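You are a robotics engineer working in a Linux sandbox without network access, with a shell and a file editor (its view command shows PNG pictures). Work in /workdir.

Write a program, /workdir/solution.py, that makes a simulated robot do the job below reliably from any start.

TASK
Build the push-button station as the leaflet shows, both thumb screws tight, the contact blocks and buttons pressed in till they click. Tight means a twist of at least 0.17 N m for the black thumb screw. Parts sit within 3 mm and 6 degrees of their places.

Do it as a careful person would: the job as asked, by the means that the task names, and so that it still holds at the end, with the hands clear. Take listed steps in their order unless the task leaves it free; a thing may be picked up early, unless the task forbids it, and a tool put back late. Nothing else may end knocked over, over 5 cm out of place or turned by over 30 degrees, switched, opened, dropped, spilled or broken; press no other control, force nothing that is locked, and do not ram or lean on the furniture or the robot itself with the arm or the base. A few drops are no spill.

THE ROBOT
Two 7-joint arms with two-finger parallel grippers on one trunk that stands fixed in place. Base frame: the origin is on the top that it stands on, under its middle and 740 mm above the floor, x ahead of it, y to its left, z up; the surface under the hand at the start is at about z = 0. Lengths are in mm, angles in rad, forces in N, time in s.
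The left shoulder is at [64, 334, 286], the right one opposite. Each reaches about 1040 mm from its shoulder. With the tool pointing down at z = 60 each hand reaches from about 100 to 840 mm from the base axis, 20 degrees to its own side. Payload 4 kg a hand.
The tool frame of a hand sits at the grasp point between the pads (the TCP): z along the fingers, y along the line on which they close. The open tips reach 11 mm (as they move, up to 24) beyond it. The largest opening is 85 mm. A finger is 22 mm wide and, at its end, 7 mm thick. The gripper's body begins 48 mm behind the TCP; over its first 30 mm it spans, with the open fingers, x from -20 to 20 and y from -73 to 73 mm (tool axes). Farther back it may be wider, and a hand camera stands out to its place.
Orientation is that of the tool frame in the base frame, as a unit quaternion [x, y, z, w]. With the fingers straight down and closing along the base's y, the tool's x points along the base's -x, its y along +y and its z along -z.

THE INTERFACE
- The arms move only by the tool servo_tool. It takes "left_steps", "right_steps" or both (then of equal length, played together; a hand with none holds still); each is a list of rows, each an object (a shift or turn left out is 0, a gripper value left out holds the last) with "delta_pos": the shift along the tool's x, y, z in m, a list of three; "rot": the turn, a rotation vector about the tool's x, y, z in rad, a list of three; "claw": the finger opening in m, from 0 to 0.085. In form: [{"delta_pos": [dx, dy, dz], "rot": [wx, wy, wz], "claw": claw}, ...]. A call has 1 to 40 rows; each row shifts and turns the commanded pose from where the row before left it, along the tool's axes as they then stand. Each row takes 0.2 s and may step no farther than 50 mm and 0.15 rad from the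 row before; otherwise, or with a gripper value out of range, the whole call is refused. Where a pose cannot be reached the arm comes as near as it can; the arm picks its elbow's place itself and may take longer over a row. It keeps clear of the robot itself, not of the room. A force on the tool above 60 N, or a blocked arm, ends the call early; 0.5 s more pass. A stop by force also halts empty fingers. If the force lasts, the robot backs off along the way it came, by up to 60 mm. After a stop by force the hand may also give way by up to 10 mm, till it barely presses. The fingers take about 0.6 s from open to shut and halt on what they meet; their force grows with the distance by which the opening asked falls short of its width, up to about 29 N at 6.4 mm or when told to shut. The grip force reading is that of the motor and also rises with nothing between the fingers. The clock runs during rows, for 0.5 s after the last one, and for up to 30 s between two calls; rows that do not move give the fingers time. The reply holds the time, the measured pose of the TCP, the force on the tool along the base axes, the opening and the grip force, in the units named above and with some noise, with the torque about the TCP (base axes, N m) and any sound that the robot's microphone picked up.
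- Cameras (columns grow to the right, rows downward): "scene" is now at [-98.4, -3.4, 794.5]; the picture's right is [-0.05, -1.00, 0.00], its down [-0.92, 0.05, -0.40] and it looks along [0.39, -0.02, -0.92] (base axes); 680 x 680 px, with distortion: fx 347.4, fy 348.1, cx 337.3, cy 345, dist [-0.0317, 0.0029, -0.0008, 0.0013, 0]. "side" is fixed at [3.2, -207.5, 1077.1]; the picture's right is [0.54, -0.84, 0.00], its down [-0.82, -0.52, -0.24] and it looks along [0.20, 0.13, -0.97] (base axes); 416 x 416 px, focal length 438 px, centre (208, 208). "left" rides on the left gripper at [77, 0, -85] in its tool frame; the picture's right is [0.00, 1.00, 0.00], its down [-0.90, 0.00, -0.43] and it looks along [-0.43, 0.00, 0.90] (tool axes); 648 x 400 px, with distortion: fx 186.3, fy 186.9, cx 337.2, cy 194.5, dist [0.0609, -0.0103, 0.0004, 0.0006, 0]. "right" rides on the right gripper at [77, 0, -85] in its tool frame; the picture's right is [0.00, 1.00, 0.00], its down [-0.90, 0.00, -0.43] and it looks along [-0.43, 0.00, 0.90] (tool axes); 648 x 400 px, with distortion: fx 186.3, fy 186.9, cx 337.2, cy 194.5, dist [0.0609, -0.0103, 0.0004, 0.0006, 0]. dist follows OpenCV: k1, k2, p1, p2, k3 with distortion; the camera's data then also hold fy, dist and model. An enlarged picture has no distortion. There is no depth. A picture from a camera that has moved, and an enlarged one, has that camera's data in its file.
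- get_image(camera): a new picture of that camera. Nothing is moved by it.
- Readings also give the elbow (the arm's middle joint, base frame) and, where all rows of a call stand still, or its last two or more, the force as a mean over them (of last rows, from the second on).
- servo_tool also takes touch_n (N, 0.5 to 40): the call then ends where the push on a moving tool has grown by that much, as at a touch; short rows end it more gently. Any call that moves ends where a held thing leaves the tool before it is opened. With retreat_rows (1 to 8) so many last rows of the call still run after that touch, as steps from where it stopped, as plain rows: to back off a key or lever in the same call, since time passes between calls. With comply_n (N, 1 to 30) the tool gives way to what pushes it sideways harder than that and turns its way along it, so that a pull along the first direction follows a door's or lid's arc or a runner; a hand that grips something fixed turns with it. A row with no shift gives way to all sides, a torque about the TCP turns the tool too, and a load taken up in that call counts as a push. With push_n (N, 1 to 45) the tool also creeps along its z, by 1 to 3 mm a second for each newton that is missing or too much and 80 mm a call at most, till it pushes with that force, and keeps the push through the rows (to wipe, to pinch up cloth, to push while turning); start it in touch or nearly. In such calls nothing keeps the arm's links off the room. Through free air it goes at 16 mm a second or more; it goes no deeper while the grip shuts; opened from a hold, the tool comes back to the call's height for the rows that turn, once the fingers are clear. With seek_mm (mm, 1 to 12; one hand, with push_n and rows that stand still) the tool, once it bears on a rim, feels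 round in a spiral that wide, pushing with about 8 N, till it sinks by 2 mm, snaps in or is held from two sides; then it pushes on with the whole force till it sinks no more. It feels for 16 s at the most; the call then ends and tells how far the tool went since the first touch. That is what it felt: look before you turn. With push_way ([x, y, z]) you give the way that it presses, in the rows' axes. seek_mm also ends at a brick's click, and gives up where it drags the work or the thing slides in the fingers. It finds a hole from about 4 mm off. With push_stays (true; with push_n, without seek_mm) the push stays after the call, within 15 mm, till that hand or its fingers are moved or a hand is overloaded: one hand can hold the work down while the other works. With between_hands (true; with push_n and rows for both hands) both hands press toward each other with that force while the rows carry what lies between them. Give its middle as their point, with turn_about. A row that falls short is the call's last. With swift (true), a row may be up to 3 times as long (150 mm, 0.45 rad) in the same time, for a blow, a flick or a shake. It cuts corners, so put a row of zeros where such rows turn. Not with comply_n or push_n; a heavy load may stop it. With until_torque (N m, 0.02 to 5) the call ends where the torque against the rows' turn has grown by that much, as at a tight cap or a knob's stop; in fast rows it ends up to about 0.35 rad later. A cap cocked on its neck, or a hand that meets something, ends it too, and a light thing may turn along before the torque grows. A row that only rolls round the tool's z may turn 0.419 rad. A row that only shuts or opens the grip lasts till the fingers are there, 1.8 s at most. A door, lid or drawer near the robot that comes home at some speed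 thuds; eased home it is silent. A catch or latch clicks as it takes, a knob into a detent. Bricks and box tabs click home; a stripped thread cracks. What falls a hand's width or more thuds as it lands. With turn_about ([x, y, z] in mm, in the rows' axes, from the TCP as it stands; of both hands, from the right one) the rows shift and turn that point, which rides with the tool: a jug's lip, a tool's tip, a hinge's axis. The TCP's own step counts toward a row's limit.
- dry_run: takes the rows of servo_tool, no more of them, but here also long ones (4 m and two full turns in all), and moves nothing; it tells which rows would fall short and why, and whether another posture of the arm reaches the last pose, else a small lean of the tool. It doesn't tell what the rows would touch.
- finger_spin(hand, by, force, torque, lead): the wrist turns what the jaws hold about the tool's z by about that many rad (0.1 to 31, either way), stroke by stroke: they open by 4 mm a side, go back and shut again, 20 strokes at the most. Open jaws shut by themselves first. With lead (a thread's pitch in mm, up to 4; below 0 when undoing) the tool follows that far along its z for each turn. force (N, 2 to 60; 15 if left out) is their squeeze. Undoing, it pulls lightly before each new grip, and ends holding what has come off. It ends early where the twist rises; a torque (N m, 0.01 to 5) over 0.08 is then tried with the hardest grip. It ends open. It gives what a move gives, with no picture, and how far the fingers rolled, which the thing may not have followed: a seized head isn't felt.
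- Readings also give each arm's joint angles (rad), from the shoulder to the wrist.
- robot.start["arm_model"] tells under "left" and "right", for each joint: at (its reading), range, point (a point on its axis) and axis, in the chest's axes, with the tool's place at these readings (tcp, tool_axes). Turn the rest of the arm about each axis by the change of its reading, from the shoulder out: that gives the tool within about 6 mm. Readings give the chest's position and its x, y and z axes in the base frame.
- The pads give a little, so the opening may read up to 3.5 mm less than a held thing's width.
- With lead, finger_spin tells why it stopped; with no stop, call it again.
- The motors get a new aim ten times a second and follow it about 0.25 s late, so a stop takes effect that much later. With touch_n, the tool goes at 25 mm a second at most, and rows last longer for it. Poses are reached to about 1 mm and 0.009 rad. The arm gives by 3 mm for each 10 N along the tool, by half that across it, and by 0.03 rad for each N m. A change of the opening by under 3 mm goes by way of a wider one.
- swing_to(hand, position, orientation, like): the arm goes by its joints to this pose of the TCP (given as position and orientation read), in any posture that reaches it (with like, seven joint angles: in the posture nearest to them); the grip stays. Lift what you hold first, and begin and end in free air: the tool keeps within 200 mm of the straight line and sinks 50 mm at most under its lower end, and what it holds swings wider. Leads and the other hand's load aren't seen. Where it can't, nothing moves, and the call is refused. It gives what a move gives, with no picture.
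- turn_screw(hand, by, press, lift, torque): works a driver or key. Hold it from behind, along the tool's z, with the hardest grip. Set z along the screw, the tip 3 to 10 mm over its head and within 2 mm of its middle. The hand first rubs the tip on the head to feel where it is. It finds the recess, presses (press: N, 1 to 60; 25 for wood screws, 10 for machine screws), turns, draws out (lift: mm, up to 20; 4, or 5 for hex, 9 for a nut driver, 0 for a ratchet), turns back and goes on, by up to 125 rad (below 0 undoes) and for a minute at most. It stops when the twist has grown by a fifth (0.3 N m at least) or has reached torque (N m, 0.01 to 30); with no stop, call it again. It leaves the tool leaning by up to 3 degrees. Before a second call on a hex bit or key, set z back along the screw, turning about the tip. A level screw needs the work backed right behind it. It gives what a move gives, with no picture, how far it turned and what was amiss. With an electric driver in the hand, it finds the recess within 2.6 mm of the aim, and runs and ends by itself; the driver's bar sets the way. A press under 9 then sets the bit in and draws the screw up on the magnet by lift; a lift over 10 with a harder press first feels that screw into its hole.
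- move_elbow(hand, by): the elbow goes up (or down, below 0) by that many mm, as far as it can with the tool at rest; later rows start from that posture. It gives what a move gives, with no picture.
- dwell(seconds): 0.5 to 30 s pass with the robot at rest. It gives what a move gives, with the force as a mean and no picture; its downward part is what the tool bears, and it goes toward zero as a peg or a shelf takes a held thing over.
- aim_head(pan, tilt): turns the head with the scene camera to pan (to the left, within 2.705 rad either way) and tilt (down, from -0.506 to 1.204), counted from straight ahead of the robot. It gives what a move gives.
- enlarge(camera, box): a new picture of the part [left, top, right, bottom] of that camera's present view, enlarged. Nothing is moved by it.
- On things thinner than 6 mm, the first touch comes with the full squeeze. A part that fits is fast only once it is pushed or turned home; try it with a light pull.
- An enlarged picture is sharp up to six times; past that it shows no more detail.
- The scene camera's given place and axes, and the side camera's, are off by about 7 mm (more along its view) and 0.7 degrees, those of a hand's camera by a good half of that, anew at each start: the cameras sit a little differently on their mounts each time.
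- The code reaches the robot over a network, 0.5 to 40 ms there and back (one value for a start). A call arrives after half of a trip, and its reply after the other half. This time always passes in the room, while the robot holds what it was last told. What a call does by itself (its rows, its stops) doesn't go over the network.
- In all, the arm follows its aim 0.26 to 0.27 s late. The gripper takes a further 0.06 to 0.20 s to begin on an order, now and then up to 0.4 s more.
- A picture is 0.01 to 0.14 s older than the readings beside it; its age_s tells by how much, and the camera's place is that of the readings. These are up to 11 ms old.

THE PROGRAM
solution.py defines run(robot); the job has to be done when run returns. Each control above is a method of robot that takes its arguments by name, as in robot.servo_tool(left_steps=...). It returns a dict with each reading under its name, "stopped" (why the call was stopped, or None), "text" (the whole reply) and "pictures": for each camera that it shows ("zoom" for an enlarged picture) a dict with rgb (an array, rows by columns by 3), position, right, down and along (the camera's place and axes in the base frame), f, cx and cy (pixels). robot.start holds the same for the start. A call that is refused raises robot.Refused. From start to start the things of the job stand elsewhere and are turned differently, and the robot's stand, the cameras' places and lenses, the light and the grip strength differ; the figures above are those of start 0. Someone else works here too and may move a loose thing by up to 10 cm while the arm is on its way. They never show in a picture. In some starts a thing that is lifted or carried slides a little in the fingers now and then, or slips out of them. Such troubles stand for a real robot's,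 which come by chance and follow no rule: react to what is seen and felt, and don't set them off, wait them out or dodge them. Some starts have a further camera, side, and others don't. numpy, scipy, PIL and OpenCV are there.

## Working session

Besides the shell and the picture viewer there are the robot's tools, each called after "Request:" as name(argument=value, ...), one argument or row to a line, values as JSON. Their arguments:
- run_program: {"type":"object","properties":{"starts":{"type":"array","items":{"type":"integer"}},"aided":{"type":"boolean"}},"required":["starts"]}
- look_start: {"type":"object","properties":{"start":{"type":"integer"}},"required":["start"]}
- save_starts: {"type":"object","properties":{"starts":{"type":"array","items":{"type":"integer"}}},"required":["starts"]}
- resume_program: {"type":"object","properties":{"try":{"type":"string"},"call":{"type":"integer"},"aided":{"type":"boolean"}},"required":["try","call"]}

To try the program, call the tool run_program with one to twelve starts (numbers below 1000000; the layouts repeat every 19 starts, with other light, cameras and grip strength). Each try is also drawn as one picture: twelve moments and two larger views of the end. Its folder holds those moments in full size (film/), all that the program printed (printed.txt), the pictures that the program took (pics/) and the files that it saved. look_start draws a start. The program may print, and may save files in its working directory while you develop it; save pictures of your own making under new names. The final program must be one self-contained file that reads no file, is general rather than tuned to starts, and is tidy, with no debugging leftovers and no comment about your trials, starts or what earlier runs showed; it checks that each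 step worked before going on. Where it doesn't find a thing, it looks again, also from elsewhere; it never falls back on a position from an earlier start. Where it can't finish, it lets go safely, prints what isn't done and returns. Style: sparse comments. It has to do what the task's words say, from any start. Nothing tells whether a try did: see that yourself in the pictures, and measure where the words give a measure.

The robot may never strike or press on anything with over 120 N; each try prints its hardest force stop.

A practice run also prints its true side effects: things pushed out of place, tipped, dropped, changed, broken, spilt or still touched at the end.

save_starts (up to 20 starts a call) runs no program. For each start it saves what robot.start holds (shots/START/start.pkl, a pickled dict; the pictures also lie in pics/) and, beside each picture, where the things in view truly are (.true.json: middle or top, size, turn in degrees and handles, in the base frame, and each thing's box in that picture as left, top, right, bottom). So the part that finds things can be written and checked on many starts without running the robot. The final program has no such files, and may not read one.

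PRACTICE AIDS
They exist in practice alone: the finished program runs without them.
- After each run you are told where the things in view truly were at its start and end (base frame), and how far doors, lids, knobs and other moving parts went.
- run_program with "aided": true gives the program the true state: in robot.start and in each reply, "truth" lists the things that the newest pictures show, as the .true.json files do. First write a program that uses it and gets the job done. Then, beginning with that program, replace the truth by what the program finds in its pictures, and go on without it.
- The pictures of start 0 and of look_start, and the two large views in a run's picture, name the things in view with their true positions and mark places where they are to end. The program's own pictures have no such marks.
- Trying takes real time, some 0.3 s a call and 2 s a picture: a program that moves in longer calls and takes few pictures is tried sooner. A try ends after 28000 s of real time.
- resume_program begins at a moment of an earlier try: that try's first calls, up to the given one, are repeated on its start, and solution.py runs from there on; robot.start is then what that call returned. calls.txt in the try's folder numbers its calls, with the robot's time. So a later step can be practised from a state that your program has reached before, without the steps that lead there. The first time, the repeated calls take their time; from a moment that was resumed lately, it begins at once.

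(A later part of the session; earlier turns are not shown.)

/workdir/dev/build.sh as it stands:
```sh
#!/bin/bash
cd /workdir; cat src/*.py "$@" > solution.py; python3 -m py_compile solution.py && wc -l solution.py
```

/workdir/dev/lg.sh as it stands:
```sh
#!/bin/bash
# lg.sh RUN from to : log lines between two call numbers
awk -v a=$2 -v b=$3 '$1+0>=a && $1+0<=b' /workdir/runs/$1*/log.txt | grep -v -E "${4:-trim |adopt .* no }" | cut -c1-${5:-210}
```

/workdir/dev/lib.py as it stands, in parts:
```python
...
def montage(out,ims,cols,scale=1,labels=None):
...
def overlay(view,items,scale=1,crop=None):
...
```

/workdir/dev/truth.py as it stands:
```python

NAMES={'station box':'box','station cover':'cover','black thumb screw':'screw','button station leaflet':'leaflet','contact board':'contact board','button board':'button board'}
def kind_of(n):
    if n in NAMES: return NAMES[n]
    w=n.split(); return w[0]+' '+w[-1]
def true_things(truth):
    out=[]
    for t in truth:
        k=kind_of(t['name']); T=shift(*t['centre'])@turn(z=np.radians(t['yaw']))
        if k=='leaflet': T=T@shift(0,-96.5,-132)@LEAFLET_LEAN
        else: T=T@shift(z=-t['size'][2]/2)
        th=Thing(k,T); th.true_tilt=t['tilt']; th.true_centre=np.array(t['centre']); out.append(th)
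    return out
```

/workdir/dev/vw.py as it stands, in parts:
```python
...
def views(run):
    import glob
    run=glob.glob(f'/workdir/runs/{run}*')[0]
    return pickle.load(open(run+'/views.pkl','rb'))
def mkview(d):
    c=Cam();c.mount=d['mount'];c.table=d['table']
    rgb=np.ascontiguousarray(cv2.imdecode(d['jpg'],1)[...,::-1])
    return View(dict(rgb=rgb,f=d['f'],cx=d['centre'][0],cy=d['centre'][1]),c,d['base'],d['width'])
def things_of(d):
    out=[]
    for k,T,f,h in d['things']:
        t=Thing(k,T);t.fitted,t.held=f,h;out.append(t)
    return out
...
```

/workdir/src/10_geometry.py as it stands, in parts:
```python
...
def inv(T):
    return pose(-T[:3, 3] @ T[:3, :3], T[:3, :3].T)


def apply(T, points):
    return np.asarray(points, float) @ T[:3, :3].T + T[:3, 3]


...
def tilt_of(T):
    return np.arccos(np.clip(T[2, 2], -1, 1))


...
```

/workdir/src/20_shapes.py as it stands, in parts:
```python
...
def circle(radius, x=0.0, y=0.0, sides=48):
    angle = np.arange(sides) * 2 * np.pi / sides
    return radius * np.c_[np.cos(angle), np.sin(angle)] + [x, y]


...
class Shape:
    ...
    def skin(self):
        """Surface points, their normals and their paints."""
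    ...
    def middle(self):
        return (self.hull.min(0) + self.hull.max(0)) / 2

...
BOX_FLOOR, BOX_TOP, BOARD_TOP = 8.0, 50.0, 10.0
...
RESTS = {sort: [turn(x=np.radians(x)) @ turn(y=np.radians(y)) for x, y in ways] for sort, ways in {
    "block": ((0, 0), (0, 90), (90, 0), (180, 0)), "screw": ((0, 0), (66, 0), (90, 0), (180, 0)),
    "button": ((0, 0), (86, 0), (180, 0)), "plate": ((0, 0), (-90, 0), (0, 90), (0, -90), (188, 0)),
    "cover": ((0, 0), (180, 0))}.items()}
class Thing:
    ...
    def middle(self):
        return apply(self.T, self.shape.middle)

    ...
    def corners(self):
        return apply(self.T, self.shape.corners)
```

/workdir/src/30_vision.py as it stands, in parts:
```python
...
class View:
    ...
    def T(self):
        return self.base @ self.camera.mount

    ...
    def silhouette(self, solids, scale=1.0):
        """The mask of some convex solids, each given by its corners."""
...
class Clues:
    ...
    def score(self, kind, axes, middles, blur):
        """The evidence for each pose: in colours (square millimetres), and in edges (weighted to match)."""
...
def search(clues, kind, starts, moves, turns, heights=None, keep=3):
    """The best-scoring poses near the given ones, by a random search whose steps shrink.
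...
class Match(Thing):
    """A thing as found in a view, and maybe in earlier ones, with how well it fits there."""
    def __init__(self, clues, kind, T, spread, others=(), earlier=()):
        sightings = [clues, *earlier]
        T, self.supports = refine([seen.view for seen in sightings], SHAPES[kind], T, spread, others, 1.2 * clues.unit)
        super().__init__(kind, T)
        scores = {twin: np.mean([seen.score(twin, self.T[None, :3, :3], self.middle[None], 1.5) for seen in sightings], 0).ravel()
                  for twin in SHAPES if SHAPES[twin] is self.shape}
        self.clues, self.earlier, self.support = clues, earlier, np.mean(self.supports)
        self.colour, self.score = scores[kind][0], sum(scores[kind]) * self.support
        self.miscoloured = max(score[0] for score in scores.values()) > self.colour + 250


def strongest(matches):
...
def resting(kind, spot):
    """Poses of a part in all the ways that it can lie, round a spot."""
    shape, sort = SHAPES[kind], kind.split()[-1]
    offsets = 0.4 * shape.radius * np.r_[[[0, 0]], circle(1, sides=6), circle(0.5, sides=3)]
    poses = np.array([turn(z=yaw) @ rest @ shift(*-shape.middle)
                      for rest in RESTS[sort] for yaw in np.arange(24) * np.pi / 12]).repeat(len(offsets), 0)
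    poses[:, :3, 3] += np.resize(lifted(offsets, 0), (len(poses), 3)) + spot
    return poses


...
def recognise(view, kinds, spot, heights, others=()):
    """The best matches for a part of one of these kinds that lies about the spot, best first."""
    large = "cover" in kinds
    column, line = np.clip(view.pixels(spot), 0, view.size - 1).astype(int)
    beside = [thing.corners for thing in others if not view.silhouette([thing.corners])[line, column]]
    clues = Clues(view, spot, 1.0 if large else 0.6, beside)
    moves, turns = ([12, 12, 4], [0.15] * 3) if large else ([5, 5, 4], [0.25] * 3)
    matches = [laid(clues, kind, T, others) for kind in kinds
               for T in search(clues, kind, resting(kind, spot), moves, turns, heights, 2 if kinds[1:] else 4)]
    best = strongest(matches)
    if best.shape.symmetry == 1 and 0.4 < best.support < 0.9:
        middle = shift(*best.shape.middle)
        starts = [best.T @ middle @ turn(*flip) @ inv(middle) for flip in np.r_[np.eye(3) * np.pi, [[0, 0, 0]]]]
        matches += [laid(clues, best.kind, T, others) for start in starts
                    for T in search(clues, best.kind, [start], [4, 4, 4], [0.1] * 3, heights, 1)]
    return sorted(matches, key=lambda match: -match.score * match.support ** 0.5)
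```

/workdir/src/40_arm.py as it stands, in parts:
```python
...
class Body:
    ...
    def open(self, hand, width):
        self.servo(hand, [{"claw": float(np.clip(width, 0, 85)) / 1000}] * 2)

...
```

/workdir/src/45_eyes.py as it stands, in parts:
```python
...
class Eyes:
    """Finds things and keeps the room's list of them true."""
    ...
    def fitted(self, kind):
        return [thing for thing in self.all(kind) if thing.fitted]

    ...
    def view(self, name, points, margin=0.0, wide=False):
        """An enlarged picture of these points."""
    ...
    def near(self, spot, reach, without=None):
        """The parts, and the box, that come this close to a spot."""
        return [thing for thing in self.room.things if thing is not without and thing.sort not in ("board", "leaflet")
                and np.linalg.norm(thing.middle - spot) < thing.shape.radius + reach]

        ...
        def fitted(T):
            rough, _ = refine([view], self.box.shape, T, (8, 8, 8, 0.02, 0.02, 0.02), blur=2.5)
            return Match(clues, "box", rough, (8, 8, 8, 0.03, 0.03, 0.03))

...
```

View /workdir/dev/out.png

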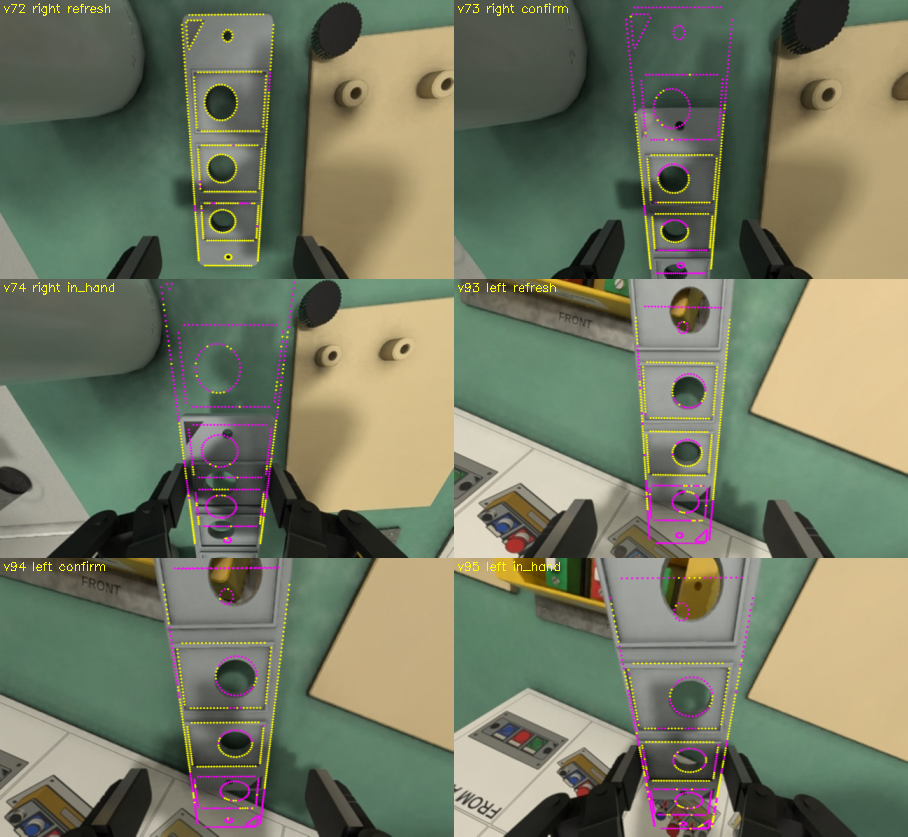

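```bash
cd /workdir; cat > dev/t14.py <<'E'
import glob,re,collections
out=collections.defaultdict(list)
for f in sorted(glob.glob('runs/02[0-9]_*/log.txt')):
    L=open(f).read().splitlines();last={}
    for i,l in enumerate(L):
        m=re.search(r'refresh v\d+ True (.*?) \[.*? s([\d.]+)',l)
        if m: last.setdefault(m[1],None);last[m[1]]=float(m[2])
        m=re.search(r'PLAN (.*?) (left|right) cost',l)
        if m: kind=m[1]
        m=re.search(r'confirm (v\d+) (\w+) s([\d.]+)',l)
        if m:
            nxt=next((x for x in L[i+1:] if 'in_hand' in x or 'TROUBLE' in x),'')
            ok='in_hand' in nxt and 'True' in nxt
            out[kind.split()[-1]].append((float(m[3]),last.get(kind,0),ok,m[2],f[5:17],m[1]))
for k,v in out.items():
    v.sort();print(k,len(v),[ (a,b,'ok' if c else 'BAD' if d=='True' else 'rej') for a,b,c,d,e,f in v[:16]])
E
python3 dev/t14.py; python3 dev/vw.py 028_start198 214 215 220 221 222 223 -s 0.6 -c 3; dev/lg.sh 028_start198 790 865 'trim ' 190
```

```text
block 209 [(0.0, 0.97, 'rej'), (0.01, 0.97, 'rej'), (0.04, 0.95, 'rej'), (0.06, 0.96, 'rej'), (0.06, 0.98, 'rej'), (0.5, 0.57, 'BAD'), (0.64, 0.66, 'ok'), (0.7, 0.79, 'ok'), (0.71, 0.71, 'ok'), (0.78, 0.77, 'ok'), (0.81, 0.88, 'ok'), (0.82, 0.93, 'ok'), (0.84, 0.92, 'ok'), (0.85, 0.89, 'ok'), (0.86, 0.81, 'ok'), (0.86, 0.89, 'ok')]
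cover 41 [(0.48, 0.52, 'BAD'), (0.5, 0.95, 'BAD'), (0.87, 0.89, 'ok'), (0.88, 0.9, 'ok'), (0.89, 0.88, 'ok'), (0.9, 0.91, 'ok'), (0.9, 0.94, 'ok'), (0.91, 0.9, 'ok'), (0.91, 0.92, 'ok'), (0.91, 0.95, 'BAD'), (0.92, 0.91, 'ok'), (0.92, 0.91, 'ok'), (0.92, 0.92, 'ok'), (0.92, 0.93, 'ok'), (0.92, 0.94, 'ok'), (0.92, 0.96, 'ok')]
screw 67 [(0.68, 0.71, 'ok'), (0.7, 0.82, 'ok'), (0.74, 0.77, 'ok'), (0.75, 0.75, 'ok'), (0.76, 0.79, 'BAD'), (0.76, 0.85, 'ok'), (0.77, 0.78, 'ok'), (0.77, 0.81, 'ok'), (0.77, 0.82, 'ok'), (0.78, 0.8, 'ok'), (0.78, 0.81, 'ok'), (0.78, 0.83, 'ok'), (0.78, 0.84, 'BAD'), (0.78, 0.84, 'ok'), (0.79, 0.8, 'ok'), (0.8, 0.79, 'ok')]
plate 79 [(0.69, 0.99, 'ok'), (0.89, 0.9, 'ok'), (0.89, 0.98, 'ok'), (0.93, 0.94, 'BAD'), (0.94, 0.98, 'ok'), (0.94, 0.99, 'ok'), (0.94, 0.99, 'ok'), (0.94, 0.99, 'ok'), (0.95, 0.99, 'ok'), (0.95, 0.99, 'ok'), (0.95, 0.99, 'ok'), (0.95, 1.0, 'ok'), (0.96, 0.93, 'ok'), (0.96, 0.93, 'ok'), (0.96, 0.95, 'ok'), (0.96, 0.96, 'ok')]
button 66 [(0.04, 0.73, 'rej'), (0.04, 0.89, 'rej'), (0.74, 0.73, 'ok'), (0.74, 0.76, 'ok'), (0.74, 0.78, 'ok'), (0.75, 0.71, 'ok'), (0.75, 0.81, 'ok'), (0.76, 0.78, 'ok'), (0.76, 0.84, 'ok'), (0.77, 0.73, 'ok'), (0.77, 0.77, 'ok'), (0.78, 0.7, 'ok'), (0.78, 0.77, 'ok'), (0.79, 0.76, 'ok'), (0.79, 0.77, 'ok'), (0.8, 0.76, 'ok')]
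 793   1461 station v205 wide True [0.   0.01 0.11] [1.0, 0.87] [1.0, 0.87]
 794   1461 seat v206 blue plate s0.97 [48.4  1.8 58.6] t0.7 y-0.1
 794   1461 == end right blue plate part True done True real 1325 cpu 170 peak 697 MB
 794   1461 == begin left green button try 1
 794   1461 PLAN green button left cost 0.9/0.0 w30.0+22 lean 0 slant 0 fit at [398.5 -13.2  17.2] 1.6s
 798   1468 adopt left v208 no cover [538.8  -4.5  20.1] t167 s0.37 c5530 sc3082
 798   1468 scan left v207 [398.5 -13.2  17.2] gone [] missing []
 799   1468 refresh v209 True green button [399.  -13.1  17.2] t0 s0.92 c336 sc1296 moved [ 0.4  0.1 -0. ] t0 n1
 799   1468 PLAN green button left cost 0.4/0.0 w30.0+22 lean 0 slant 0 fit at [399.  -13.1  17.2] 0.4s
 800   1468 == take 
 804   1473 confirm v210 True s0.90 moved [ 0.   0.  -0.1]
 812   1481 in_hand v211 True change [-0.4  0.   0.2] [-0.  -0.8 -0. ] vs nominal [-0.   0.   0.4] [-0.  -0.8  0. ] ['0.87/817', '0.88/832'] w 30.0
 812   1481 == deliver  left green button
 816   1485 in_hand v212 True change [ 0. -0. -0.] [-0.1 -0.1 -0. ] vs nominal [-0.   0.   0.4] [-0.1 -0.9 -0. ] ['0.86/726', '0.86/721'] w 30.0
 817   1485 station v213 near True [ 0.11 -0.01 -0.02] [1.0, 0.96] [1.0, 0.96]
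 820   1488 SABOTAGE left green button [-0.8  4.  33.7]
 823   1492 TROUBLE dropped on purpose [0.1, 0.0]
 823   1492 == recover
 825   1494 == hunt 
 827   1499 scan scene v214 [320.   0.   0.] gone [] missing ['green button']
 828   1499 scan scene v215 [320. 330.   0.] gone [] missing ['green button']
 829   1499 scan scene v216 [ 320. -330.    0.] gone [] missing ['green button']
 838   1507 search_station green button v223 ['green button [319.1  84.5  60. ] t180 s0.80 c368 sc511']
 838   1507 == review
 841   1513 station v224 wide True [-0.15 -0.    0.1 ] [0.99, 0.79] [0.99, 0.79]
 842   1513 seat v225 green plate s0.83 [-47.8   1.8  57.9] t0.9 y0.1
 843   1513 seat v226 red plate s0.83 [-0.2  2.2 58.3] t0.4 y-0.1
 844   1513 seat v227 blue plate s0.86 [48.1  1.8 58.5] t1.2 y-0.0
 844   1513 == begin left green button try 2
 844   1513 == examine 
 847   1517 scan left v228 [319.1  84.5  60. ] gone [] missing []
 848   1517 refresh v229 True green button [320.7  85.6  57.1] t180 s0.88 c460 sc660 moved [ 1.7  1.1 -2.9] t180 n1
 851   1529 scan left v230 [320.7  85.6  57.1] gone [] missing []
 852   1529 refresh v231 True green button [315.6  83.7  51.7] t180 s0.75 c234 sc300 moved [-5.2 -1.8 -5.4] t180 n1
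 852   1529 PLAN None 4.7s
 852   1529 TROUBLE there is no way to take the green button [0.1, 0.0]
 852   1529 == recover
 854   1536 == hunt 
 856   1540 scan scene v232 [320.   0.   0.] gone [] missing []
 857   1540 scan scene v233 [320. 330.   0.] gone [] missing []
 858   1540 scan scene v234 [ 320. -330.    0.] gone [] missing []
 858   1540 == review
 861   1549 station v235 wide True [ 0.44 -0.11 -0.09] [0.99, 0.82] [0.99, 0.81]
 862   1549 seat v236 green plate s0.83 [-47.9   2.   58.1] t0.3 y0.3
 863   1549 seat v237 red plate s0.83 [-0.3  2.2 58.4] t0.4 y0.0
 864   1549 seat v238 blue plate s0.86 [48.1  1.8 58.5] t1.3 y-0.0
 864   1549 == begin left green button try 3
 864   1549 == examine 
```

View /workdir/dev/out.png

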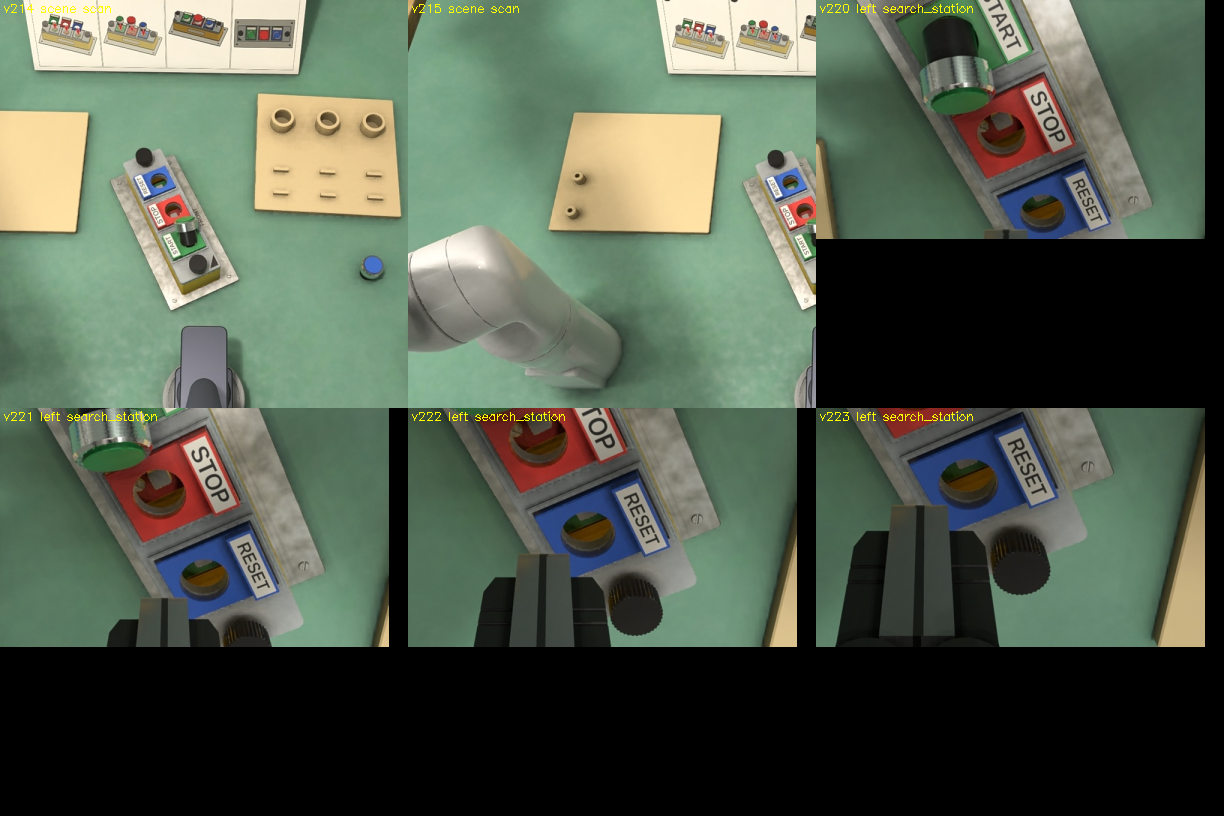

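```bash
cd /workdir; cat dev/lib.py | head -30; cat > dev/t15.py <<'E'
# replay search_station views: t15.py run kind first last
import sys
exec(open('/workdir/dev/vw.py').read().split("if __name__")[0])
run,kind,a,b=sys.argv[1:5];D=views(run);ims=[];labs=[]
for n in range(int(a),int(b)+1):
    d=D['views'][n];v=mkview(d);ths=things_of(d);box=ths[0]
    e=Eyes.__new__(Eyes);e.room=type('R',(),{})();e.room.things=ths;e.box=box
    spot=d['args'][0][0].mean(0)
    lowest=BOX_TOP-12 if e.fitted('cover') else BOX_FLOOR
    ms=recognise(v,[kind],spot,(lowest,76),e.near(spot,110))
    print(n,*[f"{np.round(apply(inv(box.T),m.middle))} t{np.degrees(tilt_of(m.T)):.0f} s{m.support:.2f} c{m.colour:.0f} sc{m.score:.0f} {'M' if m.miscoloured else ''}" for m in ms[:3]],sep=' | ')
    ims.append(overlay(v,[(ms[0].shape,ms[0].T)],1));labs.append(str(n))
montage('/workdir/dev/out.png',ims,4,0.5,labs)
E
dev/build.sh >/dev/null; python3 dev/t15.py 028_start209 'green button' 292 298; python3 dev/t15.py 028_start198 'green button' 217 223
```

```text
import glob,pickle,sys,time,os
os.environ.setdefault('OPENBLAS_NUM_THREADS','1')
for _f in sorted(glob.glob('/workdir/src/*.py'))+['/workdir/dev/truth.py']:
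    exec(compile(open(_f).read(),_f,'exec'))
np.set_printoptions(precision=2,suppress=True,linewidth=170)
DATA=sorted(glob.glob('/workdir/runs/009*')+glob.glob('/workdir/runs/014*'))
def load(run):
    d=pickle.load(open(run+'/data.pkl','rb'))
    for l in d['log']: l['pic']['rgb']=cv2.imdecode(l['pic']['rgb'],1)
    if 'start' in d and 'truth' in d['start']: d['things']=true_things(d['start']['truth'])
    return d
def montage(out,ims,cols,scale=1,labels=None):
    ims=[cv2.resize(np.ascontiguousarray(i[...,::-1]),None,fx=scale,fy=scale,interpolation=cv2.INTER_AREA if scale<=1 else cv2.INTER_CUBIC) for i in ims]
    H=max(i.shape[0] for i in ims);W=max(i.shape[1] for i in ims);o=[]
    for k,i in enumerate(ims):
        c=np.zeros((H,W,3),np.uint8);c[:i.shape[0],:i.shape[1]]=i
        if labels: cv2.putText(c,str(labels[k]),(3,12),0,0.4,(0,255,255),1)
        o.append(c)
    while len(o)%cols:o.append(np.zeros((H,W,3),np.uint8))
    cv2.imwrite(out,np.vstack([np.hstack(o[i:i+cols]) for i in range(0,len(o),cols)]))
MOUNT0=pose([77,0,-84.5],np.transpose([[0,1,0],[-np.cos(.445),0,-np.sin(.445)],[-np.sin(.445),0,np.cos(.445)]]))
def views_of(d):
    cams={}
    for l in d['log']:
        c=l['cam'];p=l['pic']
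        base=camera_pose(p) if c=='scene' else l['tool']
        if c not in cams:
            cams[c]=Camera(p,base)
            if c!='scene': cams[c].mount=MOUNT0.copy()
        l['view']=View(p,cams[c],base,l['width'])
292 | [-231.   75.   55.] t73 s0.24 c-561 sc-120  | [-215.   72.   55.] t68 s0.24 c-661 sc-143  | [-218.   73.   58.] t64 s0.35 c-564 sc-134 
293 | [-85.   2.  63.] t180 s0.63 c466 sc509  | [-83.  -2.  72.] t150 s0.37 c465 sc280  | [-80.  -4.  64.] t109 s0.22 c433 sc125 
294 | [-46.  -4.  68.] t81 s0.36 c22 sc123  | [-44.  -4.  63.] t81 s0.25 c130 sc61  | [-40.   2.  66.] t77 s0.24 c51 sc36 
295 | [-37. -10.  66.] t20 s0.36 c78 sc126  | [-34.  -8.  68.] t8 s0.38 c111 sc122  | [-37.  -9.  70.] t22 s0.39 c59 sc111 
296 | [-9. -5. 64.] t72 s0.22 c-263 sc-32  | [-20.  10.  62.] t84 s0.34 c-189 sc-37  | [-5. -1. 60.] t7 s0.29 c-410 sc-61 
297 | [23. -9. 64.] t76 s0.35 c-33 sc78  | [42. -4. 60.] t101 s0.24 c0 sc34  | [  8. -11.  61.] t105 s0.25 c3 sc28 
298 | [45.  0. 60.] t109 s0.32 c-7 sc36  | [44.  7. 66.] t89 s0.29 c-41 sc28  | [47.  6. 60.] t97 s0.27 c-66 sc29 
217 | [-87.  -1.  58.] t180 s0.73 c51 sc314  | [-87.  -1.  58.] t180 s0.70 c51 sc308  | [-87.  -1.  58.] t180 s0.57 c51 sc256 
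218 | [-50. -12.  64.] t80 s0.40 c198 sc150  | [-45.  -4.  73.] t73 s0.31 c218 sc150  | [-49.  -8.  72.] t157 s0.26 c189 sc83 
219 | [-38.  -6.  68.] t51 s0.31 c106 sc89  | [-35.  -9.  62.] t0 s0.23 c111 sc72  | [-36.  -8.  63.] t13 s0.26 c71 sc65 
220 | [-10. -19.  63.] t77 s0.26 c5 sc37  | [ 21. -14.  68.] t122 s0.23 c-39 sc4  | [-9. -7. 74.] t85 s0.30 c-129 sc-2 
221 | [18. 11. 73.] t65 s0.55 c13 sc96  | [26. -1. 54.] t66 s0.37 c10 sc54  | [41. 16. 64.] t27 s0.33 c-11 sc53 
222 | [42. -1. 62.] t89 s0.27 c-39 sc36  | [39.  0. 67.] t86 s0.34 c-32 sc29  | [49.  3. 58.] t86 s0.32 c-106 sc23 
223 | [77.  2. 70.] t175 s0.43 c405 sc237  | [80.  1. 66.] t175 s0.46 c372 sc230  | [79.  2. 68.] t180 s0.39 c374 sc222 
```

View /workdir/dev/out.png

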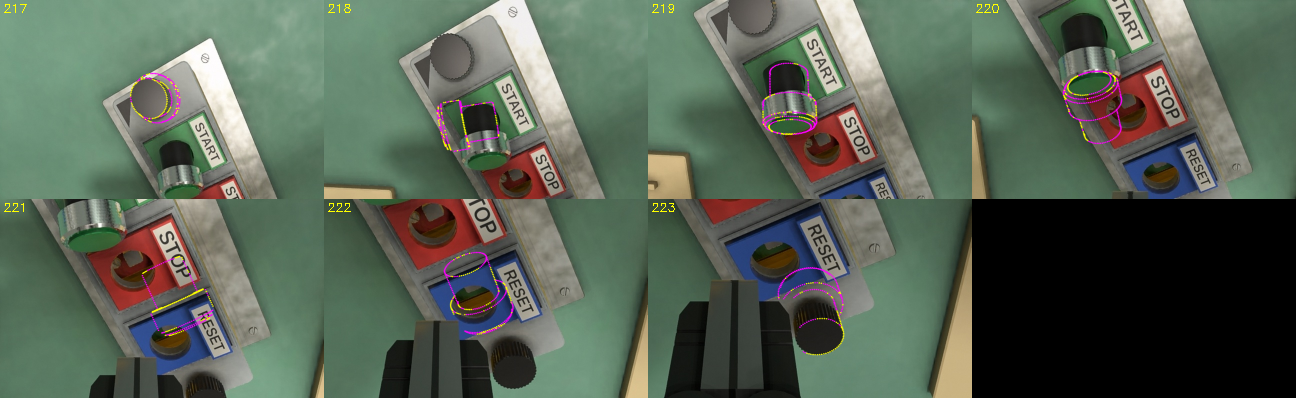

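```bash
cd /workdir; sed -n 1,153p src/20_shapes.py; grep -i "green" runs/028_start198/printed.txt | tail -3
```

```text
# ---------------------------------------------------------------- shapes

SIGHTS = sphere_points(160)
PAINTS = ("own", "black", "pale", "yellow", "wood")


def rectangle(width, depth, x=0.0, y=0.0):
    return np.array([[-1, -1], [1, -1], [1, 1], [-1, 1]]) * [width / 2, depth / 2] + [x, y]


def circle(radius, x=0.0, y=0.0, sides=48):
    angle = np.arange(sides) * 2 * np.pi / sides
    return radius * np.c_[np.cos(angle), np.sin(angle)] + [x, y]


def walk(outline, step, trim=0.0):
    """Evenly spaced points on a closed outline and the directions there, sparing the corners."""
    sides = np.roll(outline, -1, 0) - outline
    lengths = np.linalg.norm(sides, axis=1)
    starts = np.r_[0, np.cumsum(lengths)]
    count = max(int(starts[-1] / step), 12)
    s = (np.arange(count) + 0.5) * starts[-1] / count
    i = np.searchsorted(starts, s) - 1
    keep = (np.minimum(s - starts[i], starts[i + 1] - s) >= trim) | (len(outline) > 12)
    along = unit(sides[i])
    return (outline[i] + along * (s - starts[i])[:, None])[keep], along[keep]


def lifted(points, z):
    return np.c_[points, np.broadcast_to(z, len(points))]


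def prism_planes(outline, low, high):
    outline = outline[::3] if len(outline) > 16 else outline
    normals = unit(np.roll(outline, -1, 0) - outline) @ [[0, -1], [1, 0]]
    planes = np.r_[np.c_[lifted(normals, 0), (normals * outline).sum(1)], [[0, 0, 1, high], [0, 0, -1, -low]]]
    return planes[np.minimum(np.arange(18), len(planes) - 1)]


def hidden(planes, eye, points, slack=0.25):
    """Which points lie behind or in one of these convex solids, as seen from the eye."""
    room = planes[..., 3] - slack - planes[..., :3] @ eye
    rate = ((points - eye) @ planes[..., :3].reshape(-1, 3).T).reshape(len(points), *room.shape)
    t = room / np.where(np.abs(rate) < 1e-9, 1e-9, rate)
    enter = np.where(rate <= -1e-9, t, 0).max(2)
    leave = np.where(rate > -1e-9, t, 1).min(2)
    return (enter < np.minimum(leave, 1)).any(1)


class Shape:
    """Painted convex solids with the edges that a camera sees on them."""

    def __init__(self, step, fine=1.0, symmetry=1):
        self.step, self.fine, self.symmetry = step, fine, symmetry
        self.solids, self.lines, self.drums, self.holes = [], [], [], []

    def edge(self, outline, z, trim=1.0):
        points, along = walk(outline, self.fine, trim)
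        self.lines.append(np.c_[lifted(points, z), lifted(along, 0)])
        return self

    def hole(self, outline, z):
        self.holes.append(outline.astype(np.float32))
        return self.edge(outline, z)

    def prism(self, outline, low, high, paint, edges="top bottom sides", trim=1.0):
        self.solids.append((outline, low, high, paint))
        for name, z in (("top", high), ("bottom", low)):
            if name in edges:
                self.edge(outline, z, trim)
        if "sides" in edges:
            for corner, z in product(outline, np.arange(low + 1, high - 0.5, self.fine)):
                self.lines.append(np.array([[*corner, z, 0, 0, 1]]))
        return self

    def drum(self, radius, low, high, paint, edges="top bottom sides", x=0.0, y=0.0):
        if "sides" in edges:
            self.drums.append((radius, np.arange(low + 0.7, high - 0.5, self.fine), np.array([x, y])))
        return self.prism(circle(radius, x, y), low, high, paint, edges.replace("sides", ""))

    @cached_property
    def planes(self):
        return np.array([prism_planes(*solid[:3]) for solid in self.solids])

    @cached_property
    def skin(self):
        """Surface points, their normals and their paints."""
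        rows, paints = [], []
        for outline, low, high, paint in self.solids:
            rim, along = walk(outline, self.step)
            count = max(round((high - low) / self.step), 1)
            faces = [np.c_[lifted(rim, z), lifted(along @ [[0, -1], [1, 0]], 0)]
                     for z in low + (np.arange(count) + 0.5) * (high - low) / count]
            spans = [np.linspace(a, b, 2 * max(round((b - a) / self.step), 1) + 1)[1::2]
                     for a, b in zip(outline.min(0), outline.max(0))]
            flat = np.array([p for p in product(*spans) if cv2.pointPolygonTest(outline.astype(np.float32), p, False) > 0
                             and all(cv2.pointPolygonTest(hole, p, False) < 0 for hole in self.holes)]).reshape(-1, 2)
            faces += [np.c_[lifted(flat, z), np.tile([0, 0, up], (len(flat), 1))] for z, up in ((high, 1), (low, -1))]
            rows += faces
            paints += [paint] * sum(map(len, faces))
        rows = np.concatenate(rows)
        outside = ((rows[:, :3] + 0.3 * rows[:, 3:]) @ self.planes[..., :3].transpose(0, 2, 1)
                   - self.planes[:, None, :, 3]).max(2).min(0) > 0
        return rows[outside, :3], rows[outside, 3:], np.array(paints)[outside]

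    @cached_property
    def hull(self):
        """Points that fingers must keep off."""
        rims = [lifted(np.r_[walk(outline, self.step)[0], outline[::1 + len(outline) // 12]], z)
                for outline, low, high, _ in self.solids for z in (low, high)]
        return np.concatenate([self.skin[0]] + rims)

    @cached_property
    def middle(self):
        return (self.hull.min(0) + self.hull.max(0)) / 2

    @cached_property
    def radius(self):
        return np.linalg.norm(self.hull - self.middle, axis=1).max()

    @cached_property
    def aspects(self):
        """For each of SIGHTS: a sample of the visible skin with its paints and area, and of the edges with their length."""
        def sample(weights):
            return np.searchsorted(np.cumsum(weights), (np.arange(72) + 0.5) / 72 * weights.sum()) % len(weights)

        points, normals, paints = (a[self.skin[2] != ""] for a in self.skin)
        some, found = np.sort(np.random.default_rng(0).permutation(len(points))[:300]), []
        for way in SIGHTS:
            areas = np.maximum(normals[some] @ way, 0) * self.step ** 2 * len(points) / len(some)
            areas[areas > 0] *= ~hidden(self.planes, way * 2000, points[some[areas > 0]])
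            rows = self.edges(way * 2000, 2)
            lengths = np.sqrt(np.maximum(1 - (rows[:, 3:] @ way) ** 2, 0)) * 2 * self.fine
            skin, rows = some[sample(areas)], rows[sample(lengths)]
            found.append((points[skin] - self.middle, [PAINTS.index(p) for p in paints[skin]], areas.sum(),
                          rows[:, :3] - self.middle, rows[:, 3:], lengths.sum()))
        return [np.array(a, int if i == 1 else np.float32) for i, a in enumerate(zip(*found))]

    @cached_property
    def corners(self):
        rims = np.concatenate([lifted(outline, z) for outline, low, high, _ in self.solids for z in (low, high)])
        return rims[ConvexHull(rims).vertices]

    @cached_property
    def creases(self):
        return np.concatenate(self.lines)

    def edges(self, eye, every=1):
        """Edge points and directions that are in sight from the eye, with the outlines of round parts."""
        rows = [self.creases]
        for radius, levels, centre in self.drums:
            off = eye[:2] - centre
            if np.hypot(*off) > 1.05 * radius:
1072 ['left green button'] advance: Trouble('there is no way to take the green button')
1092 ['left green button'] advance: Trouble('there is no way to take the green button')
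Not done: left green button, right blue button, middle red button
```

```bash
cd /workdir; cp -r src src_bak3; cat dev/t12.py; python3 - <<'E'
import re
p='src/30_vision.py';s=open(p).read()
s=s.replace('''        self.colour, self.score = scores[kind][0], sum(scores[kind]) * self.support
''','''        self.colour, self.score = scores[kind][0], sum(scores[kind]) * self.support
        if self.loose:
            self.score /= 1 + (sum(self.cuts(thing) for thing in others if thing.fitted) / 150) ** 2
''')
s=s.replace('''    beside = [thing.corners for thing in others if not view.silhouette([thing.corners])[line, column]]
''','''    beside = [thing.corners for thing in others
              if (thing.sort in ("screw", "button") if thing.fitted and thing.sort != "block" else not view.silhouette([thing.corners])[line, column])]
''')
open(p,'w').write(s)
p='src/20_shapes.py';s=open(p).read()
s=s.replace('''        return apply(self.T, self.shape.corners)
''','''        return apply(self.T, self.shape.corners)

    def cuts(self, thing):
        """How many square millimetres of another thing's surface lie well inside this one."""
        points = apply(inv(self.T) @ thing.T, thing.shape.skin[0])
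        points, planes = points[np.linalg.norm(points - self.shape.middle, axis=1) < self.shape.radius], self.shape.planes
        return ((points @ planes[..., :3].transpose(0, 2, 1) - planes[:, None, :, 3]).max(2) < -1.5).any(0).sum() * thing.shape.step ** 2
''')
s=s.replace('''"screw": ((0, 0), (66, 0), (90, 0), (180, 0)),
    "button": ((0, 0), (86, 0), (180, 0)),''','''"screw": ((0, 0), (35, 0), (66, 0), (90, 0), (180, 0)),
    "button": ((0, 0), (30, 0), (60, 0), (86, 0), (115, 0), (180, 0)),''')
open(p,'w').write(s)
E
grep -n "RESTS" src/*.py | cut -c1-120;  python3 dev/t15.py 028_start209 'green button' 293 299; python3 dev/t15.py 028_start198 'green button' 217 223
```

```text
# regression: replay refresh / adopt views of finished runs and list where the result differs from the logged one
exec(open('/workdir/dev/t10.py').read().split("def replay")[0])
import re
n=bad=0;t0=time.time()
for run in sys.argv[1:]:
    D=views(run);log=open(glob.glob(f'/workdir/runs/{run}*')[0]+'/log.txt').read()
    for i,d in enumerate(D['views']):
        if d['by'] not in('refresh','adopt') or 'show' not in d: continue
        line=re.search(rf'(refresh|adopt \w+) v{i} .*',log).group(0)
        v=mkview(d);ths=things_of(d);kind,T=d['show'][0];mid=apply(T,SHAPES[kind].middle)
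        e=Eyes.__new__(Eyes);e.room=type('R',(),{})();e.room.things=ths;e.box=ths[0];e.view=lambda *a,**k:v
        if d['by']=='refresh':
            me=min((t for t in ths if t.kind==kind),key=lambda t:np.linalg.norm(t.middle-mid))
            r=e.refresh('left',me);new=me;ok=' True ' in line
        else:
            seen=[t for t in ths if t.loose];k=len(seen);kinds=SHOWN_AS['pale' if kind=='cover' else 'dark' if kind=='screw' else kind.split()[0]]
            e.adopt(d['name'],d['args'][0][0].mean(0),kinds,seen);r=len(seen)>k;new=seen[-1] if r else None;ok='TAKEN' in line
        n+=1
        if r!=ok or r and (new.kind!=kind or np.linalg.norm(new.middle-mid)>2 or abs(tilt_of(new.T)-tilt_of(T))>.1):
            bad+=1;print(run,line[:90],'=>',r,new and (new.kind,new.middle,round(np.degrees(tilt_of(new.T)))))
print(n,bad,time.time()-t0)
src/20_shapes.py:252:RESTS = {sort: [turn(x=np.radians(x)) @ turn(y=np.radians(y)) for x, y in ways] for sort, ways in {
src/20_shapes.py:269:        return self.sort in RESTS and not self.fitted and not self.held
src/30_vision.py:339:                      for rest in RESTS[sort] for yaw in np.arange(24) * np.pi / 12]).repeat(len(of
293 | [-68. -10.  65.] t63 s0.27 c134 sc5  | [-82.   2.  64.] t100 s0.41 c99 sc2  | [-76.   2.  67.] t77 s0.20 c116 sc1 
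294 | [-40.   6.  75.] t58 s0.32 c-11 sc53  | [-47.  -5.  65.] t83 s0.36 c53 sc17  | [-44.  -5.  62.] t83 s0.24 c35 sc2 
295 | [-40.  -7.  71.] t51 s0.78 c278 sc632  | [-38.  -9.  67.] t42 s0.54 c265 sc136  | [-35.  -5.  68.] t18 s0.32 c76 sc7 
296 | [-33. -12.  59.] t0 s0.33 c46 sc5  | [-26. -13.  61.] t20 s0.17 c91 sc1  | [-5. -5. 64.] t42 s0.34 c-496 sc-9 
297 | [39. -6. 58.] t29 s0.29 c-199 sc1  | [39. -7. 65.] t49 s0.33 c-245 sc1  | [41. -8. 61.] t48 s0.34 c-258 sc1 M
298 | [47. -2. 67.] t93 s0.31 c-37 sc10  | [47. -2. 60.] t41 s0.37 c-30 sc5  | [42.  3. 67.] t112 s0.30 c-7 sc5 
299 | [84.  2. 71.] t141 s0.49 c-10 sc1  | [86. -0. 61.] t15 s0.38 c2 sc1  | [85.  2. 62.] t11 s0.38 c2 sc1 
217 | [-82.  -3.  65.] t91 s0.48 c72 sc3  | [-83. -11.  64.] t96 s0.45 c14 sc3  | [-83.  -0.  64.] t96 s0.45 c13 sc1 
218 | [-45.  -4.  73.] t73 s0.32 c204 sc145  | [-49.  -3.  66.] t130 s0.28 c273 sc23  | [-49.  -5.  59.] t135 s0.36 c285 sc14 
219 | [-40.  -7.  70.] t52 s0.74 c122 sc350  | [-35.  -9.  70.] t37 s0.32 c79 sc18  | [-33. -11.  67.] t34 s0.32 c81 sc5 
220 | [-12. -17.  57.] t36 s0.23 c-85 sc0  | [ -6. -12.  58.] t86 s0.32 c-217 sc-1  | [ 4.  2. 57.] t46 s0.39 c-315 sc-1 
221 | [31. -6. 71.] t38 s0.33 c-267 sc1 M | [40. -8. 56.] t23 s0.30 c-194 sc0  | [38. -9. 64.] t43 s0.36 c-302 sc-0 M
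222 | [ 46. -14.  72.] t85 s0.34 c-56 sc21  | [38.  1. 68.] t86 s0.29 c2 sc6  | [43.  0. 69.] t54 s0.31 c-75 sc0 
223 | [78. 10. 67.] t111 s0.19 c-11 sc1  | [76. 11. 64.] t106 s0.29 c-77 sc0  | [75. 11. 66.] t114 s0.25 c-102 sc0 
```

View /workdir/dev/out.png

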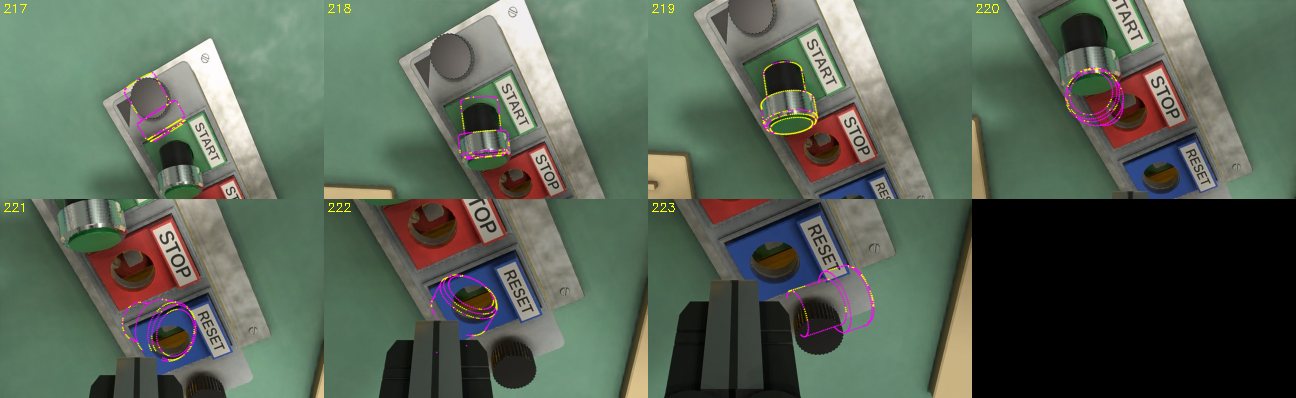

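```bash
cd /workdir; cat > dev/t16.py <<'E'
import sys
exec(open('/workdir/dev/vw.py').read().split("if __name__")[0])
def setup(run,n):
    d=views(run)['views'][n];v=mkview(d);ths=things_of(d)
    e=Eyes.__new__(Eyes);e.room=type('R',(),{})();e.room.things=ths;e.box=ths[0];return d,v,e,d['args'][0][0].mean(0)
for run,good,others in (('028_start198',219,(217,218,219,220)),('028_start209',295,(294,295,296))):
    d,v,e,spot=setup(run,good);T=recognise(v,['green button'],spot,(38,76),e.near(spot,110))[0].T
    for n in others:
        d,v,e,spot=setup(run,n);t=time.time();ms=recognise(v,['green button'],spot,(38,76),e.near(spot,110));t=time.time()-t;c=ms[0].clues
        m=Match(c,'green button',T,(1,1,1,.03,.03,.03),e.near(spot,110))
        sc=lambda m:[np.round(np.ravel(c.score(m.kind,m.T[None,:3,:3],m.middle[None],b))).astype(int).tolist() for b in (5,1.5)]
        print(n,f'{t:.1f}s dist {np.linalg.norm(spot-m.middle):.0f} true',sc(m),f's{m.support:.2f} sc{m.score:.0f} cut',[ (t.kind,m.cuts(t)) for t in e.room.things if t.fitted and m.cuts(t)],'found',[sc(x) for x in ms[:2]])
E
python3 dev/t16.py
```

```text
217 0.5s dist 41 true [[114, 262], [114, 277]] s0.73 sc279 cut [('green plate', np.float64(25.0))] found [[[72, 274], [72, 255]], [[14, 251], [14, 203]]]
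218 0.5s dist 16 true [[378, 471], [378, 541]] s0.74 sc668 cut [('green plate', np.float64(18.75))] found [[[204, 361], [204, 284]], [[273, 309], [273, 135]]]
219 0.5s dist 16 true [[123, 385], [123, 421]] s0.77 sc412 cut [('green plate', np.float64(18.75))] found [[[122, 379], [122, 393]], [[79, 321], [79, 235]]]
220 0.6s dist 41 true [[187, 501], [187, 574]] s0.82 sc613 cut [('green plate', np.float64(18.75))] found [[[-85, 371], [-85, 163]], [[-217, 228], [-217, 90]]]
294 0.5s dist 16 true [[420, 572], [420, 637]] s0.77 sc806 cut [('green plate', np.float64(12.5))] found [[[-11, 390], [-11, 187]], [[53, 543], [53, 377]]]
295 0.6s dist 16 true [[275, 507], [275, 541]] s0.77 sc626 cut [('green plate', np.float64(12.5))] found [[[278, 506], [278, 541]], [[265, 510], [265, 359]]]
296 0.6s dist 41 true [[298, 515], [298, 562]] s0.78 sc665 cut [('green plate', np.float64(12.5))] found [[[46, 411], [46, 247]], [[91, 285], [91, 41]]]
```

```bash
cd /workdir; python3 - <<'E'
p='src/30_vision.py';s=open(p).read()
s=s.replace('''    offsets = 0.4 * shape.radius * np.r_[[[0, 0]], circle(1, sides=6), circle(0.5, sides=3)]
''','''    offsets = shape.radius * np.r_[[[0, 0]], circle(0.22, sides=5), circle(0.45, sides=10), circle(0.7, sides=15)]
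''')
open(p,'w').write(s)
E
python3 dev/t16.py | cut -c1-200; (python3 dev/t10.py > /tmp/t10_new.txt &  python3 dev/t12.py 028_start204 028_start203 025_start218 2>&1 | tail -22 | cut -c1-220; wait); cat /tmp/t10_new.txt | cut -c1-250
```

```text
217 0.7s dist 41 true [[115, 267], [115, 278]] s0.74 sc286 cut [('green plate', np.float64(18.75))] found [[[118, 234], [118, 173]], [[79, 268], [79, 242]]]
218 0.6s dist 16 true [[373, 469], [373, 532]] s0.75 sc671 cut [('green plate', np.float64(18.75))] found [[[365, 473], [365, 547]], [[374, 466], [374, 518]]]
219 0.7s dist 16 true [[124, 383], [124, 415]] s0.79 sc418 cut [('green plate', np.float64(18.75))] found [[[133, 384], [133, 421]], [[123, 381], [123, 405]]]
220 0.7s dist 41 true [[188, 502], [188, 575]] s0.80 sc605 cut [('green plate', np.float64(18.75))] found [[[-41, 367], [-41, 228]], [[21, 330], [21, 159]]]
294 0.6s dist 16 true [[417, 572], [417, 637]] s0.77 sc804 cut [('green plate', np.float64(12.5))] found [[[424, 572], [424, 639]], [[430, 570], [430, 633]]]
295 0.6s dist 16 true [[275, 507], [275, 544]] s0.76 sc620 cut [('green plate', np.float64(12.5))] found [[[275, 506], [275, 540]], [[278, 508], [278, 544]]]
296 0.6s dist 41 true [[298, 515], [298, 562]] s0.79 sc672 cut [('green plate', np.float64(12.5))] found [[[25, 429], [25, 229]], [[-27, 246], [-27, 65]]]
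028_start204 adopt scene v19 TAKEN green plate [ 265.7 -210.7   21.7] t0 s0.77 c773 sc1540 => True ('green plate', array([ 264.26, -209.88,   24.79]), 0)
028_start204 adopt scene v29 TAKEN screw [200.3 336.6  20.1] t0 s0.87 c418 sc731 => True ('screw', array([201.94, 338.36,  16.  ]), 0)
028_start203 adopt scene v21 TAKEN green block [373.7 157.6  28.2] t23 s0.84 c1208 sc1703 => True ('green block', array([375.83, 158.29,  24.75]), 23)
028_start203 refresh v56 True cover [362.5 301.8  52.7] t151 s0.80 c3758 sc4720 moved [ 0.1 -0.6  0.8]  => True ('cover', array([359.23, 312.97,  49.16]), 154)
028_start203 adopt scene v95 TAKEN screw [168.7 133.8  22. ] t180 s0.81 c337 sc751 => True ('screw', array([170.74, 134.88,  16.  ]), 180)
Traceback (most recent call last):
  File "/workdir/dev/t12.py", line 6, in <module>
    D=views(run);log=open(glob.glob(f'/workdir/runs/{run}*')[0]+'/log.txt').read()
  File "<string>", line 7, in views
IndexError: list index out of range
026_start207 | 48:[-17   1  25]t59 s0.92 n1 | 53:[-17   1  25]t58 s0.93 n2
026_start207 | 86:[ 0  2 27]t89 s0.95 n1 | 88:[ 0  2 26]t89 s0.96 n2
026_start207 | 152:[51  4 26]t90 s0.95 n1 | 154:[51  4 26]t90 s0.93 n2 | 157:[51  4 26]t90 s0.91 n3 | 159:[51  4 26]t90 s0.93 n3 | 162:[51  4 26]t90 s0.94 n3
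026_start196 | 57:[-35  -3  26]t118 s0.76 n1 | 59:[-46  -4  25]t85 s0.57 n2 | 61:[-40  -5  26]t94 s0.78 n3 | 63:[-40  -4  26]t94 s0.94 n3 | 65:[-39  -4  26]t94 s0.92 n3 | 67:[-39  -4  26]t94 s0.88 n3
026_start196 | 52:[-48  -4  24]t99 s0.87 n1 | 54:[-50  -4  28]t97 s0.92 n2
026_start196 | 106:[25  3 27]t125 s0.91 n1 | 108:[26  2 29]t123 s0.78 n2 | 110:[26  2 29]t124 s0.80 n3 | 115:[25  2 29]t124 s0.75 n3 | 117:[26  2 29]t124 s0.76 n3 | 119:[26  2 29]t124 s0.81 n3
026_start202 | 46:[-28  -6  24]t116 s0.94 n1 | 48:[-28  -5  25]t116 s0.86 n2 | 50:[-28  -5  25]t116 s0.84 n3 | 52:[-28  -5  25]t116 s0.80 n3
026_start202 | 81:[20 -5 24]t67 s0.79 n1 | 83:[20 -5 25]t67 s0.79 n2 | 88:[20 -5 24]t67 s0.76 n3
026_start202 | 95:[24 -3 29]t91 s0.64 n1 | 97:[20 -6 25]t68 s0.78 n2
026_start202 | 102:[ 319 -296   11]t88 s0.92 n1 | 104:[ 319 -296   11]t89 s0.87 n2 | 106:[ 319 -296   11]t88 s0.89 n3 | 108:[ 319 -296   11]t89 s0.84 n3 | 112:[ 319 -296   12]t89 s0.90 n3
026_start202 | 104:[ 319 -296   11]t89 s0.87 n1 | 106:[ 319 -296   11]t88 s0.88 n2
```

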